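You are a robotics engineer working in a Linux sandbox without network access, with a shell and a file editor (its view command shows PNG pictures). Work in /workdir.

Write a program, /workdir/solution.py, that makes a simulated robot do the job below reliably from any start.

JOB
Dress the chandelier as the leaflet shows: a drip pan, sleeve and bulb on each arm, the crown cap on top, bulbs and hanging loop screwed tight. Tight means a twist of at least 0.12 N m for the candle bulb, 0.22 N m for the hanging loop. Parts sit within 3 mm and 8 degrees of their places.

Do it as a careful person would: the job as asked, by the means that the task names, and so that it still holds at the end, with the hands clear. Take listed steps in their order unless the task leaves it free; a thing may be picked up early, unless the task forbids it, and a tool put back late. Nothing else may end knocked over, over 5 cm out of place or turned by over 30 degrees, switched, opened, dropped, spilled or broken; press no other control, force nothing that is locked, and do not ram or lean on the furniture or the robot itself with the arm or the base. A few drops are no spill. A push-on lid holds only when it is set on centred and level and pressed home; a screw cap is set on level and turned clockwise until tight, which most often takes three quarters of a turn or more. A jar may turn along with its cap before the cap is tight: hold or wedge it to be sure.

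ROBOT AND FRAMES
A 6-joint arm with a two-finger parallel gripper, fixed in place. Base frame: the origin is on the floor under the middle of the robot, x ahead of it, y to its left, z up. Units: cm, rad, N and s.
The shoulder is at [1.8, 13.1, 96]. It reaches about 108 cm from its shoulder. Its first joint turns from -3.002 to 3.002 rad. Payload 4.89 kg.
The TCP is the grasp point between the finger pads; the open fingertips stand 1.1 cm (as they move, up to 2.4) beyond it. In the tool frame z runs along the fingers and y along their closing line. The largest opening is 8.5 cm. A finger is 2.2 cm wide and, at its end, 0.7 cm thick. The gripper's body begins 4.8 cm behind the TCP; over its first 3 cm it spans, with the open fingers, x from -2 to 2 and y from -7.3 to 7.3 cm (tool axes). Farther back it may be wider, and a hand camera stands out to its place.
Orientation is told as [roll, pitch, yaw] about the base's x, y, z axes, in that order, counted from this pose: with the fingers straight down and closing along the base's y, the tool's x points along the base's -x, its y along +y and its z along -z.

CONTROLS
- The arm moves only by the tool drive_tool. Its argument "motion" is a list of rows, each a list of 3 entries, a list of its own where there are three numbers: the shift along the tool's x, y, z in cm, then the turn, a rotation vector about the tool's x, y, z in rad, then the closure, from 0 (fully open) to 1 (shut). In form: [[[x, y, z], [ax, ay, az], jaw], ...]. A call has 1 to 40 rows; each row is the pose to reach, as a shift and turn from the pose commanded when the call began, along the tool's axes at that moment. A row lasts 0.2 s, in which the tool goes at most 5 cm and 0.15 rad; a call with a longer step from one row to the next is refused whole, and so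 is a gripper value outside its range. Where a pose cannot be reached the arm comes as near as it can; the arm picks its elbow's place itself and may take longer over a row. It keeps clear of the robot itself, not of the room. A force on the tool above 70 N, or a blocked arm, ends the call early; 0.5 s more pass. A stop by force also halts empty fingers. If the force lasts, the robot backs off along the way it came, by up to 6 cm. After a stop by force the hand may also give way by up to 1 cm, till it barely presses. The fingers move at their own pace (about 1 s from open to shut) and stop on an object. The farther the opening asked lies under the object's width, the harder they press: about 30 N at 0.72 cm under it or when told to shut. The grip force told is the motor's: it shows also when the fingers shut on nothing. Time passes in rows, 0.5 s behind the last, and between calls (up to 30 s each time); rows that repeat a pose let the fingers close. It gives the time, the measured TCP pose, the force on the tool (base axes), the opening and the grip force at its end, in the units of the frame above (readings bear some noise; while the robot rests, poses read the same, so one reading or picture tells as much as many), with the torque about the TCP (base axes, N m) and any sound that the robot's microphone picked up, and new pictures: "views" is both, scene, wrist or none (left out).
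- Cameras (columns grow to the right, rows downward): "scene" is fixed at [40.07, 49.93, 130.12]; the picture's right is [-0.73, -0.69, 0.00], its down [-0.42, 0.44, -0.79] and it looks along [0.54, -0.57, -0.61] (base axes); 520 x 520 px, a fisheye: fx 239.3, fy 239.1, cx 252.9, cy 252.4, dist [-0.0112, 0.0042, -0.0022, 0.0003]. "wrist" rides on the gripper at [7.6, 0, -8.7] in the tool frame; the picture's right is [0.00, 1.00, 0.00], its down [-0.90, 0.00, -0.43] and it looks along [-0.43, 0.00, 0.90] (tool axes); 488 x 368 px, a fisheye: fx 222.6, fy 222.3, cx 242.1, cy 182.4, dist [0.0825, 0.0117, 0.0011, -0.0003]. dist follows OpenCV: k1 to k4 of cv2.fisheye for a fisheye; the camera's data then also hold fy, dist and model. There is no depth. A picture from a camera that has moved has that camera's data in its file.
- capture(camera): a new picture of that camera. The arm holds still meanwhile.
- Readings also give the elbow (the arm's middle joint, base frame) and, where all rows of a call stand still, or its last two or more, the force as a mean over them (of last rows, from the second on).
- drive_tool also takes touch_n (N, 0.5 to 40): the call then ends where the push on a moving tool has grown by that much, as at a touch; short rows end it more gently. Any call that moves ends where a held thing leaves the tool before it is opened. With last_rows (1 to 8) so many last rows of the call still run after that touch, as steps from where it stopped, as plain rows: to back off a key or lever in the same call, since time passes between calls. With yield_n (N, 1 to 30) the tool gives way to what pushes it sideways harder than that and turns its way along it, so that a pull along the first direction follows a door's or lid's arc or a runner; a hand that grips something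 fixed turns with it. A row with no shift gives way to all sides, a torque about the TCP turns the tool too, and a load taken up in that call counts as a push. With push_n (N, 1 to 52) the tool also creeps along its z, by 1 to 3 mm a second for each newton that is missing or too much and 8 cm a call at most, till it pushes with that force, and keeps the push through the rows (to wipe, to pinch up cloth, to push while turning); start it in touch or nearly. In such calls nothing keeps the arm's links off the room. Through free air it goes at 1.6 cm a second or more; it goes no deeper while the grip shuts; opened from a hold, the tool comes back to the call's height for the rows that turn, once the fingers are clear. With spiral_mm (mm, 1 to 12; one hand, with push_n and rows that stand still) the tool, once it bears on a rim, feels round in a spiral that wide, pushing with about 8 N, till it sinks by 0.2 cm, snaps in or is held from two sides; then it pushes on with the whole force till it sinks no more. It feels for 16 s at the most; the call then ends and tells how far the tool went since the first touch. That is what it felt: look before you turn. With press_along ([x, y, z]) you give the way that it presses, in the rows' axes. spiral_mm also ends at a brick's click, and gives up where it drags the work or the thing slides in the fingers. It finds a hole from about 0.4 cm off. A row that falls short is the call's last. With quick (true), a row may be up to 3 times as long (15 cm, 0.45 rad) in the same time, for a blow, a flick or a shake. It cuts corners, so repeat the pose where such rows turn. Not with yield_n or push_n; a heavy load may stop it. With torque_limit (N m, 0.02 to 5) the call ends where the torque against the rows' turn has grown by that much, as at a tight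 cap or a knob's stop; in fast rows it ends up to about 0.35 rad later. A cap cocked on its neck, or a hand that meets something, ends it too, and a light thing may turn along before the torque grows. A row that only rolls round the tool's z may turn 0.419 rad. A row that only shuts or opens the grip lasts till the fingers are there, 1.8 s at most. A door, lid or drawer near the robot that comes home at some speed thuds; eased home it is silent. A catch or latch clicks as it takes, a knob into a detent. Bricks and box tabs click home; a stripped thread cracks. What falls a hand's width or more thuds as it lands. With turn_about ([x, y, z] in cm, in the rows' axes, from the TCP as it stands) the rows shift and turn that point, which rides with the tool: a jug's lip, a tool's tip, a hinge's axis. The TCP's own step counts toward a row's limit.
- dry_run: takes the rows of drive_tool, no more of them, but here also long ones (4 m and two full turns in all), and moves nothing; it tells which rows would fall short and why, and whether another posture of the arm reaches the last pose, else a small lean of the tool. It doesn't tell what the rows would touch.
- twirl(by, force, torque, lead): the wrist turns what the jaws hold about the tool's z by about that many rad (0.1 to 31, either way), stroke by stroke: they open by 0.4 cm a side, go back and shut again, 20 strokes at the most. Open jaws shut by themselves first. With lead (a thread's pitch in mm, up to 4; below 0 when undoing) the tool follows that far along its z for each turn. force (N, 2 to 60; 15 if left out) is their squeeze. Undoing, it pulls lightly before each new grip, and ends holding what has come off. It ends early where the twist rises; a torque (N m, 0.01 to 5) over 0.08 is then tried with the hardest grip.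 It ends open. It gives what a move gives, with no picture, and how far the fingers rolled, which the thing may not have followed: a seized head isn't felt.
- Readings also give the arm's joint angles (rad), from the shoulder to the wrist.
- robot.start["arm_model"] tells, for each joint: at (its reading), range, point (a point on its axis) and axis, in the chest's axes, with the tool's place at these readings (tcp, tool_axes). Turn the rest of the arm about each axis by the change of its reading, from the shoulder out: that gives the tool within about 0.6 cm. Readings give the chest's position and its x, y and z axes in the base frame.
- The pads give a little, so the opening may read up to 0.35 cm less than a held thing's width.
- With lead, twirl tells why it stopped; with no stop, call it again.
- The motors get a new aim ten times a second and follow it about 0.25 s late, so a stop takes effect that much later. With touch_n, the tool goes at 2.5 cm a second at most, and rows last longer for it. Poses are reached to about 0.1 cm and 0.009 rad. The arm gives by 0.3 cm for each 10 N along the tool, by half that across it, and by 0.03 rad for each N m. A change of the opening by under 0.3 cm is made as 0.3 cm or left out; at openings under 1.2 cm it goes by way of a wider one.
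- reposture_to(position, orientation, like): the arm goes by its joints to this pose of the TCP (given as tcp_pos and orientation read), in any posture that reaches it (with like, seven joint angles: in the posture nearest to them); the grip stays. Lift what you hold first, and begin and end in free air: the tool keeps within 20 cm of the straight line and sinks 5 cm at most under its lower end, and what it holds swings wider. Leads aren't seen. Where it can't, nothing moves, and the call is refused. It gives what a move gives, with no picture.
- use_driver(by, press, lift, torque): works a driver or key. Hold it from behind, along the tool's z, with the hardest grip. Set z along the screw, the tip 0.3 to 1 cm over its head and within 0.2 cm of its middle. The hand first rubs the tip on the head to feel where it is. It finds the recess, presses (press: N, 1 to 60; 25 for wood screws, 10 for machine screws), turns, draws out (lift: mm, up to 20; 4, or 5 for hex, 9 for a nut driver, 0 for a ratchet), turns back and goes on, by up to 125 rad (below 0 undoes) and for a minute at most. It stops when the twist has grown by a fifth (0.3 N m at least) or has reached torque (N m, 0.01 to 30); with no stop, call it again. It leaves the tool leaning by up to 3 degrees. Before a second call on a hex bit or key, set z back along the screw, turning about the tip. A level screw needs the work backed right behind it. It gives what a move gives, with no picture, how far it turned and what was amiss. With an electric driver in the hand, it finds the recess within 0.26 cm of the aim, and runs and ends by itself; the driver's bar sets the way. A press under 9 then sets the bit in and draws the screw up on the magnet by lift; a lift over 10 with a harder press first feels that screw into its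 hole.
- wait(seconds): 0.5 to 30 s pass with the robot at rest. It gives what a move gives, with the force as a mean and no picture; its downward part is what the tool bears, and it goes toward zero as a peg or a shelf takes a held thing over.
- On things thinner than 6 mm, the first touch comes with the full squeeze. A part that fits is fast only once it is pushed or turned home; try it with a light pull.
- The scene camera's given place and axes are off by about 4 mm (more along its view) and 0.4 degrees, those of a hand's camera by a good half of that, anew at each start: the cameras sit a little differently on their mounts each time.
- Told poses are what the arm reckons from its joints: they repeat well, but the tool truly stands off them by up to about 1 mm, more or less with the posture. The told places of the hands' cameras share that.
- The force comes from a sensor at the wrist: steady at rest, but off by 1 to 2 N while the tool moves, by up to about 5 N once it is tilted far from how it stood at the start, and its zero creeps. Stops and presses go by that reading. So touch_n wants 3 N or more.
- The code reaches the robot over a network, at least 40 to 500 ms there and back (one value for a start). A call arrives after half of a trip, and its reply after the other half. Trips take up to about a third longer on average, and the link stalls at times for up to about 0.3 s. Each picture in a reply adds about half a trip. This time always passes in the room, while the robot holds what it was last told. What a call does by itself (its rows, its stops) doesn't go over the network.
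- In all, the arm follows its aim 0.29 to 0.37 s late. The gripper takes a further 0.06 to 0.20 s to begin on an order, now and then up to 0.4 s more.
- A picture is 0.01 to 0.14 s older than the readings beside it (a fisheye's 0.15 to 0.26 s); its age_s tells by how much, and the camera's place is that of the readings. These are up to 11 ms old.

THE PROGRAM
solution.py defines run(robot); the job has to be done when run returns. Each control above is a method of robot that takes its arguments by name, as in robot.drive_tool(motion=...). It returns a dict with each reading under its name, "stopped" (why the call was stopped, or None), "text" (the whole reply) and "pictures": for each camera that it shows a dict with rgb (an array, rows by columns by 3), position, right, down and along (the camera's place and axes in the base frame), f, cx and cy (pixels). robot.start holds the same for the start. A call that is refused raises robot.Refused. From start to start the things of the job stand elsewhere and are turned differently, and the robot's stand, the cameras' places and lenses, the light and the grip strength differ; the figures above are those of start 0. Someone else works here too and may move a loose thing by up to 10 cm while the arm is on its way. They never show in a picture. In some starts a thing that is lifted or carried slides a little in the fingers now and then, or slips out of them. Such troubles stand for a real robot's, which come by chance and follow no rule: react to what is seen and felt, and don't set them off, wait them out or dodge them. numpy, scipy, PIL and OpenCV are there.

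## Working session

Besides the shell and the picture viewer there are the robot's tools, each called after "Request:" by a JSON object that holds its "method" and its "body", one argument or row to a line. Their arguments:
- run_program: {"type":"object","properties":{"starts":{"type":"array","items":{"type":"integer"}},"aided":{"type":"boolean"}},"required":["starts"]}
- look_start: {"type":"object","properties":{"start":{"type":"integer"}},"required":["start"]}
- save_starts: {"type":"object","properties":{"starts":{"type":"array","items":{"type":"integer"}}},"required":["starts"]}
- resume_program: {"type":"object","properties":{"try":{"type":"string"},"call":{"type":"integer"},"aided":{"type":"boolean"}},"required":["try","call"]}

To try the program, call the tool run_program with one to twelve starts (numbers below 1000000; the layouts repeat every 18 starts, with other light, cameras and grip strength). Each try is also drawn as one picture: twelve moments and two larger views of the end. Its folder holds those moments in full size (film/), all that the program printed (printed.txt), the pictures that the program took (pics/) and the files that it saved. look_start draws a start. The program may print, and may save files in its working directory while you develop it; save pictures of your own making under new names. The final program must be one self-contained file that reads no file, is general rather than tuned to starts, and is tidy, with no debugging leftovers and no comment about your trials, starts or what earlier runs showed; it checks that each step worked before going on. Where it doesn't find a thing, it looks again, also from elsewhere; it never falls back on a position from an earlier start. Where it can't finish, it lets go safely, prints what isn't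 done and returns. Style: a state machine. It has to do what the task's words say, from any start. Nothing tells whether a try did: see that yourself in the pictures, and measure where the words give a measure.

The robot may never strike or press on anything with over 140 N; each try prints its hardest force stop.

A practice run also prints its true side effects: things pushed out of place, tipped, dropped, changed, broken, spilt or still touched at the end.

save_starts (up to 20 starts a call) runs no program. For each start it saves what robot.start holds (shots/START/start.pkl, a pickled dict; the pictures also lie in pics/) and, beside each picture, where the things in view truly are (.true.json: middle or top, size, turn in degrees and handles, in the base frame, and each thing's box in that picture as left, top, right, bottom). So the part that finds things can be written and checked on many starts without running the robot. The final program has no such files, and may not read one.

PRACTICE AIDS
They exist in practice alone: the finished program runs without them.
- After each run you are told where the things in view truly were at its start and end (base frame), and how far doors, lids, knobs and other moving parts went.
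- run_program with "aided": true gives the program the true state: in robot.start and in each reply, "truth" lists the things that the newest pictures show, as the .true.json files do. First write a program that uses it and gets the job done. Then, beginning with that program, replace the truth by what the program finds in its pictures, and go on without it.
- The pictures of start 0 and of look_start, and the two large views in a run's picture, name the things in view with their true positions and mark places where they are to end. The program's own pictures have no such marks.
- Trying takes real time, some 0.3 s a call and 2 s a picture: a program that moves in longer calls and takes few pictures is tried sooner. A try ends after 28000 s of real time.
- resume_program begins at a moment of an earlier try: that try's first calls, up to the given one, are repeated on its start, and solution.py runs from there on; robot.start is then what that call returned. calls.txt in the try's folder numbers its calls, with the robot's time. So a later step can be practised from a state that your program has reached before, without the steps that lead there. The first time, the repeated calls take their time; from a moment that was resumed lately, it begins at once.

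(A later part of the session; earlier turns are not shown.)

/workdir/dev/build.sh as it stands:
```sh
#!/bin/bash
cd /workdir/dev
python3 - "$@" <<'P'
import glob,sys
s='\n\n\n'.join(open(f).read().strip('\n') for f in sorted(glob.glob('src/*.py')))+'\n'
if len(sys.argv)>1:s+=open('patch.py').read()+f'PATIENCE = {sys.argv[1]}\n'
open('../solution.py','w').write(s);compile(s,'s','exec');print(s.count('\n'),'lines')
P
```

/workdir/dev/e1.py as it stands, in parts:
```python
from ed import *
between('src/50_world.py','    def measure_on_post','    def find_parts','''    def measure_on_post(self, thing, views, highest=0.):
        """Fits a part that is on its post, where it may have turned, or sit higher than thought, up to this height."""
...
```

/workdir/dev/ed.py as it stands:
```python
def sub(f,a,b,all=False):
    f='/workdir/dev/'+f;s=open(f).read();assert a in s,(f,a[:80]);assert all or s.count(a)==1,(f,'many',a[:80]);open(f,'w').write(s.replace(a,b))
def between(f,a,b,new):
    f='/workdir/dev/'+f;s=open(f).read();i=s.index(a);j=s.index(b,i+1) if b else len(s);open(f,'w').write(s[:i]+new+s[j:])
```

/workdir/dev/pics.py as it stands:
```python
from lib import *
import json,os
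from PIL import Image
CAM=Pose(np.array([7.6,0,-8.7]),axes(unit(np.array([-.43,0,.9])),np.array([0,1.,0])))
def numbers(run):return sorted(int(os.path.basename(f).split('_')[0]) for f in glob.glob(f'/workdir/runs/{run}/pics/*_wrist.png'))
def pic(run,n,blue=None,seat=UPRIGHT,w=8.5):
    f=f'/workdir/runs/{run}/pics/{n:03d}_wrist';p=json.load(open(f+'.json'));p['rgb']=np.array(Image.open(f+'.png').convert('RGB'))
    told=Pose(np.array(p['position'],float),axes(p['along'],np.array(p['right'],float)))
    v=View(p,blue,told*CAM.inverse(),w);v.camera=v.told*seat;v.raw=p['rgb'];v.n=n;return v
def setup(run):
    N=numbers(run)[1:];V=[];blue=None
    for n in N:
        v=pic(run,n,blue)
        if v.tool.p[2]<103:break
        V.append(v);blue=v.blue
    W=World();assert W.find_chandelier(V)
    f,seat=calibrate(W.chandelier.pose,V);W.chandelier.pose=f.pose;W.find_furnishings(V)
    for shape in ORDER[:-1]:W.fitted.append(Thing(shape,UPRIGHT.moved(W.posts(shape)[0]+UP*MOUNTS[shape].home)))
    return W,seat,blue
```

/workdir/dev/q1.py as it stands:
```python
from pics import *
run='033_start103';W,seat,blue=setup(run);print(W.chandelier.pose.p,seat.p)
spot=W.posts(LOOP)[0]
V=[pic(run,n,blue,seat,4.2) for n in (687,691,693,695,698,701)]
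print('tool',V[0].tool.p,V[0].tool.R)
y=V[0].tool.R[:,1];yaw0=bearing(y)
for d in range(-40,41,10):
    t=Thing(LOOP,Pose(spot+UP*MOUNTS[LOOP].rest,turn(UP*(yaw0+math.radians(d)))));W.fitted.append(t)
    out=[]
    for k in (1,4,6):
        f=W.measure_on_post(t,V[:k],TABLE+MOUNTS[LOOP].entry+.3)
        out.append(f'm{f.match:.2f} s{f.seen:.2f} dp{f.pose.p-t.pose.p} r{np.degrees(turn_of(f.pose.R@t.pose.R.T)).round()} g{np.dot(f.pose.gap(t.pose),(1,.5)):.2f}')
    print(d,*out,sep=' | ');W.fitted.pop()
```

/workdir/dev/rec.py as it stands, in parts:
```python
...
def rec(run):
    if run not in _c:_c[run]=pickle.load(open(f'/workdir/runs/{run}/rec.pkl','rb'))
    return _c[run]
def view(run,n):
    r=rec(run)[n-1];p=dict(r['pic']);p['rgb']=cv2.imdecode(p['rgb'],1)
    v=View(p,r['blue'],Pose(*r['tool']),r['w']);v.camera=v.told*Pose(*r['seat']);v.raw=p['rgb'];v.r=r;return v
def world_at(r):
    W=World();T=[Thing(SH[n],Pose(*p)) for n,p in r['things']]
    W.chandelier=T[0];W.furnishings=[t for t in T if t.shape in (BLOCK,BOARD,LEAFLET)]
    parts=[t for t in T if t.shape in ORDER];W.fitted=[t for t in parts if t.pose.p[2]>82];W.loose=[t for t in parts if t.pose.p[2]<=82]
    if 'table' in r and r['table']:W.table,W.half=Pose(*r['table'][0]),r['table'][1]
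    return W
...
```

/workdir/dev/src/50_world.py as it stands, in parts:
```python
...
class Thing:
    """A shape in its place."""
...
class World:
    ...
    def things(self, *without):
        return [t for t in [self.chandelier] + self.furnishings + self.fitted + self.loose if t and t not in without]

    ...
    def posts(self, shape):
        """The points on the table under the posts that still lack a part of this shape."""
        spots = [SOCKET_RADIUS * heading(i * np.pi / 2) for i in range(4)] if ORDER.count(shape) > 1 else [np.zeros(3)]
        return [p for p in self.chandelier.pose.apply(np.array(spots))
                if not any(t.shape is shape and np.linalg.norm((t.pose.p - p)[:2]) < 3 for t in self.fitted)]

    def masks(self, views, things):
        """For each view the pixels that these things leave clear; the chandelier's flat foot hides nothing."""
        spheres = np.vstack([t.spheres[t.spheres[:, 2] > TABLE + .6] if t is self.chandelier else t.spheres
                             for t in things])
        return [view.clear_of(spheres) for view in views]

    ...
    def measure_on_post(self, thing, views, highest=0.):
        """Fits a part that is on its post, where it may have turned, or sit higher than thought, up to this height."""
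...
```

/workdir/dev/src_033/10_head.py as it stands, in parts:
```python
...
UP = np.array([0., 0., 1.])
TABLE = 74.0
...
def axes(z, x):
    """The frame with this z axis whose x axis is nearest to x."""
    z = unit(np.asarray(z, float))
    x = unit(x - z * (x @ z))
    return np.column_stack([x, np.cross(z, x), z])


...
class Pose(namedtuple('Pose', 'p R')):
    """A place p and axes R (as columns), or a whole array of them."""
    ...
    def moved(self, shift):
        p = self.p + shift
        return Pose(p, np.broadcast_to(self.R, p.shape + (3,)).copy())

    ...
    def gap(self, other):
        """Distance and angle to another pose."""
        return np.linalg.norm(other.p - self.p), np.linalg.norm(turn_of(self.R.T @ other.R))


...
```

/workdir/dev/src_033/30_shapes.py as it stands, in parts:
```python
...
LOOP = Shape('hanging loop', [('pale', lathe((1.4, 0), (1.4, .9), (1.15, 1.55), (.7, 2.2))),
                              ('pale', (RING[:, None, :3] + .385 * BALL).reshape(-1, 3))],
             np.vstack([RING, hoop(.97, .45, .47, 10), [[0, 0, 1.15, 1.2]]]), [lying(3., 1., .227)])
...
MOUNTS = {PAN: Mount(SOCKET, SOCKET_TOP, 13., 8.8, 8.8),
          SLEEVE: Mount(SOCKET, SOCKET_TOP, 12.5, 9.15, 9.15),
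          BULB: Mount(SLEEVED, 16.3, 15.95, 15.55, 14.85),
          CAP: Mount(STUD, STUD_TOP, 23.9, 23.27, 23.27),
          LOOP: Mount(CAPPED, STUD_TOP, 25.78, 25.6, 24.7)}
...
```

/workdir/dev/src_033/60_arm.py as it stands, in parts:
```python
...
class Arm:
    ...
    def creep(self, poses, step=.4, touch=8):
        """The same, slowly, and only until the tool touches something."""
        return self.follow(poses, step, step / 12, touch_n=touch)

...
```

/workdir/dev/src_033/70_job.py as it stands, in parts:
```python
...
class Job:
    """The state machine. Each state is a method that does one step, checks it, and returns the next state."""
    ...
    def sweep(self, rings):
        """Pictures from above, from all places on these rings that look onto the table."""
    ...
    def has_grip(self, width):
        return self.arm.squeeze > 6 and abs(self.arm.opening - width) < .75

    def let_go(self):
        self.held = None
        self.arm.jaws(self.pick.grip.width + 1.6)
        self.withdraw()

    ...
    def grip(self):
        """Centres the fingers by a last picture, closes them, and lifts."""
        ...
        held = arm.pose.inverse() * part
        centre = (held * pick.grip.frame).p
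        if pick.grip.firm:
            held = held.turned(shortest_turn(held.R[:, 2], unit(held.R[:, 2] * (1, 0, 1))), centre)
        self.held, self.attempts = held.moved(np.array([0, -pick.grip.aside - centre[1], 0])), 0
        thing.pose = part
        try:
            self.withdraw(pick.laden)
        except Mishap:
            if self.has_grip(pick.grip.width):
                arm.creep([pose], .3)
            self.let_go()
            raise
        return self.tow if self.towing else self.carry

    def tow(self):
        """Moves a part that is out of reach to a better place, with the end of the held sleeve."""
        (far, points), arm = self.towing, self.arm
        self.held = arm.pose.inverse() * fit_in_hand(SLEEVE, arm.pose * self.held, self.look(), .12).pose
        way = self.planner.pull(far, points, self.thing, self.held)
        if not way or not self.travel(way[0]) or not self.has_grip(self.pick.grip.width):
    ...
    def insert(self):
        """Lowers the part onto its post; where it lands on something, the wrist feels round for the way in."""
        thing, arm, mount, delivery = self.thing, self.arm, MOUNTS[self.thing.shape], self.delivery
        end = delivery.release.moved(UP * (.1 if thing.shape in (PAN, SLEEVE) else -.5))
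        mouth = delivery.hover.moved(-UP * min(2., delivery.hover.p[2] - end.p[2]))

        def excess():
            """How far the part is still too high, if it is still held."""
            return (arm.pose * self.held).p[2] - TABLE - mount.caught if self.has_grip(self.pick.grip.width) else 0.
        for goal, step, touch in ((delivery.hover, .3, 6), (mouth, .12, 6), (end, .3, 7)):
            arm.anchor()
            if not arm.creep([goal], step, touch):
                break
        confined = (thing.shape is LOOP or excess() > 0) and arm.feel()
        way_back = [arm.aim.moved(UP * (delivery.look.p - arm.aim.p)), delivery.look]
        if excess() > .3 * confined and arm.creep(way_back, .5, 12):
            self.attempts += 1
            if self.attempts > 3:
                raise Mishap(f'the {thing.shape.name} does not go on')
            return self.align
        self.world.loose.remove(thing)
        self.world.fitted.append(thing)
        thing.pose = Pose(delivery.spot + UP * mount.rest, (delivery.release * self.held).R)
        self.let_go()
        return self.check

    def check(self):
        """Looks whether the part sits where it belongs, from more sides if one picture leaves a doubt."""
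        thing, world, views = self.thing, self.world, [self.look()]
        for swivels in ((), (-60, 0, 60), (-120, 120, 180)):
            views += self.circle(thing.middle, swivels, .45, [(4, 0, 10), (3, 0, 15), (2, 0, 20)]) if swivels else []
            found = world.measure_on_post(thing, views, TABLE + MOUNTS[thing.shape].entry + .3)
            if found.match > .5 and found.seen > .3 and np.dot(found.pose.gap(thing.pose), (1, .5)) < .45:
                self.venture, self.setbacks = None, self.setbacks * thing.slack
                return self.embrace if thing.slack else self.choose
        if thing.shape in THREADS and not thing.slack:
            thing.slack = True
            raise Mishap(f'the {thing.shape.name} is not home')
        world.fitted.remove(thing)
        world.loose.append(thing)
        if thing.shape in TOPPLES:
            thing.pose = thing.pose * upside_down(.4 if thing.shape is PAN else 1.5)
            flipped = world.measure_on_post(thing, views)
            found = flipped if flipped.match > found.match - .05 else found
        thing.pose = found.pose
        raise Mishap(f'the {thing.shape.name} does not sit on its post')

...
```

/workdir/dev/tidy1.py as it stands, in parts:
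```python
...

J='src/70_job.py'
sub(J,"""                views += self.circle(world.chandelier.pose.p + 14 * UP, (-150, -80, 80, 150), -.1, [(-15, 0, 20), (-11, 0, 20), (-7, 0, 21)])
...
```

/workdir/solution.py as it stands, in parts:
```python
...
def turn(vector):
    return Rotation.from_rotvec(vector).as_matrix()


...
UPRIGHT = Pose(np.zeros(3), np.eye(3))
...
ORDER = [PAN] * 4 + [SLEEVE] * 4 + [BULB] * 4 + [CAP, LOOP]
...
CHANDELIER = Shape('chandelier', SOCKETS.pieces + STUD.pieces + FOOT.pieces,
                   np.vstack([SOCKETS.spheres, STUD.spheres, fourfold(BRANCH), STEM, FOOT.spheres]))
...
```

```bash
cd /workdir/dev && cat > e2.py <<'E'
from ed import *
J='src/70_job.py'
sub(J,'''            if found.match > .5 and found.seen > .3 and np.dot(found.pose.gap(thing.pose), (1, .5)) < .45:
''','''            off = found.pose.gap(thing.pose)[0] + .5 * np.linalg.norm(found.pose.R[:, 2] - UP)
            if found.match > .5 and found.seen > .3 and off < .45:
''')
sub(J,'''        self.world.loose.remove(thing)
        self.world.fitted.append(thing)
        thing.pose = Pose(delivery.spot + UP * mount.rest, (delivery.release * self.held).R)
        self.let_go()
''','''        self.world.put_on(thing, delivery.spot, (delivery.release * self.held).R)
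        self.let_go()
''')
sub(J,'''        except Mishap:
            if self.has_grip(pick.grip.width):
                arm.creep([pose], .3)
            self.let_go()
            raise
''','''        except Mishap:
            stuck = self.has_grip(pick.grip.width)
            if stuck:
                arm.creep([pose], .3)
            self.let_go()
            # A bulb or loop that its post does not let go is on it after all, and only has to be screwed tight.
            for spot in self.world.posts(thing.shape) if stuck and thing.slack else ():
                if np.linalg.norm(spot + UP * MOUNTS[thing.shape].rest - part.p) < 1.1 and part.R[2, 2] > .98:
                    self.world.put_on(thing, spot, part.R)
                    return self.embrace
            raise
''')
sub('src/50_world.py','''    def masks(self, views, things):
''','''    def put_on(self, thing, spot, R):
        """Notes that a part now rests on the post over this point, turned about like these axes."""
        self.loose.remove(thing)
        self.fitted.append(thing)
        thing.pose = Pose(spot + UP * MOUNTS[thing.shape].rest, axes(UP, R[:, 0]))

    def masks(self, views, things):
''')
E
python3 e2.py && sed -n 24,106p src/10_head.py && grep -n "thing.pose.R\|\.pose\.R" src/70_job.py && cat > q3.py <<'E'
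from rec import *
for run in sys.argv[1:]:
    R=rec(run);out=[]
    ns={}
    for i,r in enumerate(R):
        for s,a,b in r['fits']:
            if r['state']=='check':ns.setdefault(s,[]).append((i+1,Pose(*a)))
    n,a=ns['hanging loop'][0];W=world_at(R[n-1]);t=[x for x in W.things() if x.shape is LOOP][0]
    hi=TABLE+MOUNTS[LOOP].entry+.3
    t.pose=a;f=W.measure_on_post(t,[view(run,ns['crown cap'][-1][0])],hi);out.append(f'absent m{f.match:.2f} s{f.seen:.2f} g{f.pose.gap(t.pose)[0]:.2f}')
    t.pose=a.moved(-.9*UP)
    for nm,V in(('check1',[n]),('embrace',[ns['hanging loop'][-1][0]-1,ns['hanging loop'][-1][0]-2])):
        f=W.measure_on_post(t,[view(run,j) for j in V],hi);out.append(f'{nm} unscrewed m{f.match:.2f} g{f.pose.gap(t.pose)[0]:.2f}')
    print(run[4:],*out,sep=' | ',flush=True)
E
ls ../runs | grep '^03[01]_' | xargs -P 6 -n 3 python3 q3.py 2>&1 | sort | cut -c1-230; python3 q1.py | cut -c1-220
```

```text
def unit(v):
    return v / np.linalg.norm(v, axis=-1, keepdims=True)


def heading(angle):
    return np.array([math.cos(angle), math.sin(angle), 0.])


def bearing(v):
    return math.atan2(v[1], v[0])


def turn(vector):
    return Rotation.from_rotvec(vector).as_matrix()


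def turn_of(matrix):
    return Rotation.from_matrix(matrix).as_rotvec()


def axes(z, x):
    """The frame with this z axis whose x axis is nearest to x."""
    z = unit(np.asarray(z, float))
    x = unit(x - z * (x @ z))
    return np.column_stack([x, np.cross(z, x), z])


def shortest_turn(a, b):
    """The rotation that takes direction a to direction b."""
    normal = np.cross(a, b)
    sine = np.linalg.norm(normal)
    return turn(normal / max(sine, 1e-9) * math.atan2(sine, a @ b))


def hand_axes(azimuth, tilt=0., roll=0.):
    """Tool axes: the camera looks toward azimuth, the fingers swing that way by tilt, and the jaws slope by roll."""
    angles = np.stack(np.broadcast_arrays(roll, -tilt, azimuth), -1)
    return Rotation.from_euler('xyz', angles).as_matrix() * (-1, 1, -1)


class Pose(namedtuple('Pose', 'p R')):
    """A place p and axes R (as columns), or a whole array of them."""

    @staticmethod
    def stack(poses):
        return Pose(np.array([a.p for a in poses]), np.array([a.R for a in poses]))

    def at(self, index):
        return Pose(self.p[index], self.R[index])

    def __mul__(self, other):
        return Pose(self.p + (self.R @ other.p[..., None])[..., 0], self.R @ other.R)

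    def inverse(self):
        return Pose(-self.R.T @ self.p, self.R.T)

    def apply(self, points):
        return points @ self.R.T + self.p

    def moved(self, shift):
        p = self.p + shift
        return Pose(p, np.broadcast_to(self.R, p.shape + (3,)).copy())

    def turned(self, rotation, about):
        return Pose(about + rotation @ (self.p - about), rotation @ self.R)

    def blend(self, other, share):
        return Pose(self.p + share * (other.p - self.p), self.R @ turn(share * turn_of(self.R.T @ other.R)))

    def gap(self, other):
        """Distance and angle to another pose."""
        return np.linalg.norm(other.p - self.p), np.linalg.norm(turn_of(self.R.T @ other.R))


def along(poses, step, angle):
    """The straight legs between poses, cut into pieces no longer than step and angle; without the first pose."""
    cut = []
    for a, b in zip(poses, poses[1:]):
        distance, swing = a.gap(b)
        n = max(1, math.ceil(distance / step), math.ceil(swing / angle))
        cut += [a.blend(b, i / n) for i in range(1, n)] + [b]
    return cut

310:        upright = Pose(spot, shortest_turn(found.pose.R[:, 2], UP) @ found.pose.R) * self.held.inverse()
348:            off = found.pose.gap(thing.pose)[0] + .5 * np.linalg.norm(found.pose.R[:, 2] - UP)
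385:            thing.pose = Pose(np.append(found.pose.p[:2], thing.pose.p[2]), axes(UP, found.pose.R[:, 0]))
393:        by_faces = abs(arc.R[:NOTCHES // 2 + 1, :, 1] @ thing.pose.R[:, 0]).argmin()
411:            thing.pose = Pose(thing.pose.p + down * thread.lead, turn(down * 2 * np.pi) @ thing.pose.R)
start72 | absent m0.29 s1.00 g0.07 | check1 unscrewed m0.65 g0.82 | embrace unscrewed m0.83 g0.80
start73 | absent m0.21 s1.00 g0.03 | check1 unscrewed m0.59 g0.65 | embrace unscrewed m0.80 g0.80
start74 | absent m0.37 s1.00 g0.06 | check1 unscrewed m0.64 g0.67 | embrace unscrewed m0.85 g0.87
start75 | absent m0.07 s1.00 g0.09 | check1 unscrewed m0.71 g0.67 | embrace unscrewed m0.82 g0.78
start76 | absent m0.34 s1.00 g0.09 | check1 unscrewed m0.70 g0.87 | embrace unscrewed m0.82 g0.88
start77 | absent m0.41 s1.00 g0.13 | check1 unscrewed m0.62 g0.89 | embrace unscrewed m0.85 g0.86
start78 | absent m0.30 s0.96 g0.10 | check1 unscrewed m0.53 g0.55 | embrace unscrewed m0.81 g0.81
start79 | absent m0.36 s1.00 g0.04 | check1 unscrewed m0.78 g0.85 | embrace unscrewed m0.78 g0.92
start80 | absent m0.19 s1.00 g0.10 | check1 unscrewed m0.59 g0.56 | embrace unscrewed m0.90 g0.83
start81 | absent m0.32 s1.00 g0.04 | check1 unscrewed m0.58 g0.84 | embrace unscrewed m0.82 g0.80
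start82 | absent m0.17 s1.00 g0.04 | check1 unscrewed m0.73 g0.91 | embrace unscrewed m0.73 g1.01
start83 | absent m0.16 s1.00 g0.02 | check1 unscrewed m0.75 g0.79 | embrace unscrewed m0.83 g0.90
start84 | absent m0.24 s1.00 g0.07 | check1 unscrewed m0.73 g0.78 | embrace unscrewed m0.83 g0.79
start85 | absent m0.25 s1.00 g0.19 | check1 unscrewed m0.62 g0.58 | embrace unscrewed m0.82 g0.77
start86 | absent m0.16 s1.00 g0.13 | check1 unscrewed m0.60 g0.58 | embrace unscrewed m0.80 g0.77
start87 | absent m0.21 s1.00 g0.02 | check1 unscrewed m0.45 g0.92 | embrace unscrewed m0.71 g0.86
start88 | absent m0.18 s1.00 g0.04 | check1 unscrewed m0.78 g0.82 | embrace unscrewed m0.87 g0.89
start89 | absent m0.18 s1.00 g0.13 | check1 unscrewed m0.77 g0.86 | embrace unscrewed m0.79 g0.89
[76.384  0.021 73.996] [ 0.086  0.112 -0.085]
tool [ 69.827   0.204 100.772] [[-0.17   0.08   0.982]
 [ 0.019  0.997 -0.078]
 [-0.985  0.005 -0.171]]
-40 | m0.60 s1.00 dp[-0.003  0.054 -0.222] r[ 0.  0. 15.] g0.36 | m0.74 s4.00 dp[ 0.054  0.026 -0.03 ] r[-0. -0. 19.] g0.24 | m0.71 s6.00 dp[ 0.041  0.022 -0.017] r[-0. -0. 20.] g0.22
-30 | m0.60 s1.00 dp[-0.005  0.065 -0.217] r[0. 1. 6.] g0.28 | m0.74 s4.00 dp[ 0.055  0.026 -0.031] r[-0. -0.  9.] g0.15 | m0.72 s6.00 dp[ 0.04   0.022 -0.018] r[-0. -0. 10.] g0.14
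-20 | m0.60 s1.00 dp[-0.004  0.075 -0.211] r[ 1.  1. -4.] g0.26 | m0.74 s4.00 dp[ 0.054  0.025 -0.03 ] r[-0. -0. -1.] g0.07 | m0.71 s6.00 dp[ 0.041  0.021 -0.018] r[-0. -0. -0.] g0.05
-10 | m0.57 s1.00 dp[ 0.015  0.087 -0.174] r[  1.   0. -12.] g0.30 | m0.74 s4.00 dp[ 0.053  0.025 -0.03 ] r[ -0.  -0. -10.] g0.16 | m0.71 s6.00 dp[ 0.04   0.021 -0.018] r[ -0.  -0. -10.] g0.13
0 | m0.60 s1.00 dp[-0.003  0.065 -0.219] r[  1.  -0. 156.] g1.59 | m0.74 s4.00 dp[ 0.053  0.024 -0.03 ] r[ -0.  -0. -20.] g0.24 | m0.71 s6.00 dp[ 0.039  0.021 -0.017] r[ -0.  -0. -19.] g0.22
10 | m0.60 s1.00 dp[-0.001  0.049 -0.225] r[  1.  -0. 146.] g1.50 | m0.74 s4.00 dp[ 0.054  0.026 -0.031] r[ -1.   0. 150.] g1.37 | m0.71 s6.00 dp[ 0.041  0.022 -0.017] r[ -1.   0. 150.] g1.36
20 | m0.60 s1.00 dp[-0.001  0.059 -0.221] r[  1.  -0. 136.] g1.42 | m0.74 s4.00 dp[ 0.054  0.026 -0.031] r[ -1.   0. 140.] g1.29 | m0.71 s6.00 dp[ 0.041  0.022 -0.018] r[ -1.   0. 140.] g1.27
30 | m0.60 s1.00 dp[-0.     0.079 -0.202] r[  1.  -0. 127.] g1.33 | m0.74 s4.00 dp[ 0.054  0.025 -0.031] r[ -1.   0. 130.] g1.20 | m0.71 s6.00 dp[ 0.041  0.021 -0.018] r[ -1.   0. 130.] g1.19
40 | m0.60 s1.00 dp[-0.002  0.056 -0.222] r[  1.  -0. 116.] g1.24 | m0.74 s4.00 dp[ 0.054  0.026 -0.031] r[ -1.   0. 120.] g1.11 | m0.71 s6.00 dp[ 0.041  0.022 -0.018] r[ -1.  -0. 120.] g1.10
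```

```bash
cd /workdir/dev && cat > e3.py <<'E'
from ed import *
J='src/70_job.py'
between(J,'''            # A bulb or loop that its post''','''        return self.tow if self.towing''','''            spot = self.world.post_under(thing)
            if not stuck or not thing.slack or spot is None:
                raise
            # A bulb or loop that its post does not let go is on it after all, and only has to be screwed tight.
            self.world.put_on(thing, spot, part.R)
            return self.embrace
''')
sub('src/50_world.py','''    def put_on(self''','''    def post_under(self, thing):
        """The point under the post on which a loose part stands upright; None if it stands on none."""
        foot = thing.pose.p - UP * MOUNTS[thing.shape].rest
        spots = [spot for spot in self.posts(thing.shape) if np.linalg.norm(spot - foot) < 1.1]
        return spots[0] if spots and thing.pose.R[2, 2] > .98 else None

    def put_on(self''')
E
python3 e3.py && cat > q4.py <<'E'
from pics import *
W,seat,blue=setup('033_start103')
open('patch4.py','w').write(f'''
_init = Job.__init__
def init(self, robot):
    _init(self, robot); W = self.world
    W.chandelier = Thing(CHANDELIER, Pose(np.array({W.chandelier.pose.p.tolist()}), np.array({W.chandelier.pose.R.tolist()})))
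    self.seat = Pose(np.array({seat.p.tolist()}), np.array({seat.R.tolist()}))
    for shape in ORDER[:-1]:
        t = Thing(shape, UPRIGHT.moved(W.posts(shape)[0] + UP * MOUNTS[shape].home)); t.slack = False; W.fitted.append(t)
    W.loose = [Thing(LOOP, Pose(W.posts(LOOP)[0] + UP * MOUNTS[LOOP].rest, turn(UP * math.radians(100))))]
    self.sweep = lambda rings, s=self.sweep: Job.sweep(self, rings)
    robot.start = dict(robot.start); robot.start.setdefault('pictures', {{}})
Job.__init__ = init
''')
E
python3 q4.py && ./build.sh 6 && cat patch4.py >> ../solution.py && sed -n 632,642p ../runs/033_start103/calls.txt
```

```text
1838 lines
632 2120.7 s drive_tool
633 2128.2 s drive_tool
634 2128.3 s capture
635 2134.7 s drive_tool
636 2138.9 s drive_tool
637 2139.1 s capture
638 2141.4 s drive_tool
639 2146.9 s drive_tool
640 2147.0 s capture
641 2149.7 s drive_tool
642 2149.8 s capture
```

Request:
{"method": "resume_program", "body": {
  "try": "033_start103",
  "call": 637,
  "aided": true
}}

```text
start 103: the program ran to its end; ended at 2923 s after 217 calls; force stops 0; side effects: none; picture: runs/034_start103/film.png
truly, at the start (base frame, cm): drip pan middle [61.4, 44.5, 74.8], turned 41.0 degrees; candle sleeve middle [64.9, 22.2, 77.5], turned -18.0 degrees; drip pan middle [82.8, 41.3, 74.8], turned 151.0 degrees; candle sleeve middle [81.9, 11.6, 77.5], turned -167.0 degrees; drip pan middle [75.1, 49.9, 74.8], turned 95.0 degrees; candle sleeve middle [58.6, 33.8, 77.5], turned 71.0 degrees; drip pan middle [80.6, -39.5, 74.8], turned 158.0 degrees; candle sleeve middle [66.7, 13.8, 77.5], turned -77.0 degrees; crown cap middle [79.8, -13.8, 74.7], turned 124.0 degrees; candle bulb middle [63.3, -11.4, 75.7], turned 120.0 degrees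; candle bulb middle [69.3, -41.1, 75.7], turned -156.0 degrees; candle bulb middle [98.0, -35.8, 75.7], turned 128.0 degrees; candle bulb middle [64.7, 0.1, 75.7], turned 157.0 degrees; hanging loop middle [90.6, -5.5, 75.0], turned 50.0 degrees
truly, at the end (base frame, cm): drip pan middle [86.4, 10.0, 83.6], turned 34.0 degrees; candle sleeve middle [86.4, -9.9, 86.7], turned -178.0 degrees; drip pan middle [66.6, -9.9, 83.6], turned 148.0 degrees; candle sleeve middle [66.6, -10.0, 86.7], turned 4.0 degrees; drip pan middle [86.4, -9.8, 83.6], turned 106.0 degrees; candle sleeve middle [86.5, 9.9, 86.7], turned -128.0 degrees; drip pan middle [66.6, 9.9, 83.6], turned -120.0 degrees; candle sleeve middle [66.5, 10.0, 86.7], turned -75.0 degrees; crown cap middle [76.5, 0.0, 98.0], turned -64.0 degrees; candle bulb middle [86.4, 9.9, 93.7], turned -96.0 degrees; candle bulb middle [66.6, 9.9, 93.7], turned -84.0 degrees; candle bulb middle [86.4, -9.9, 93.7], turned 29.0 degrees; candle bulb middle [66.6, -9.9, 93.7], turned 128.0 degrees; hanging loop middle [76.5, 0.0, 101.7], turned 81.0 degrees; peg board middle [80.3, 20.0, 75.3], turned -90.0 degrees
```

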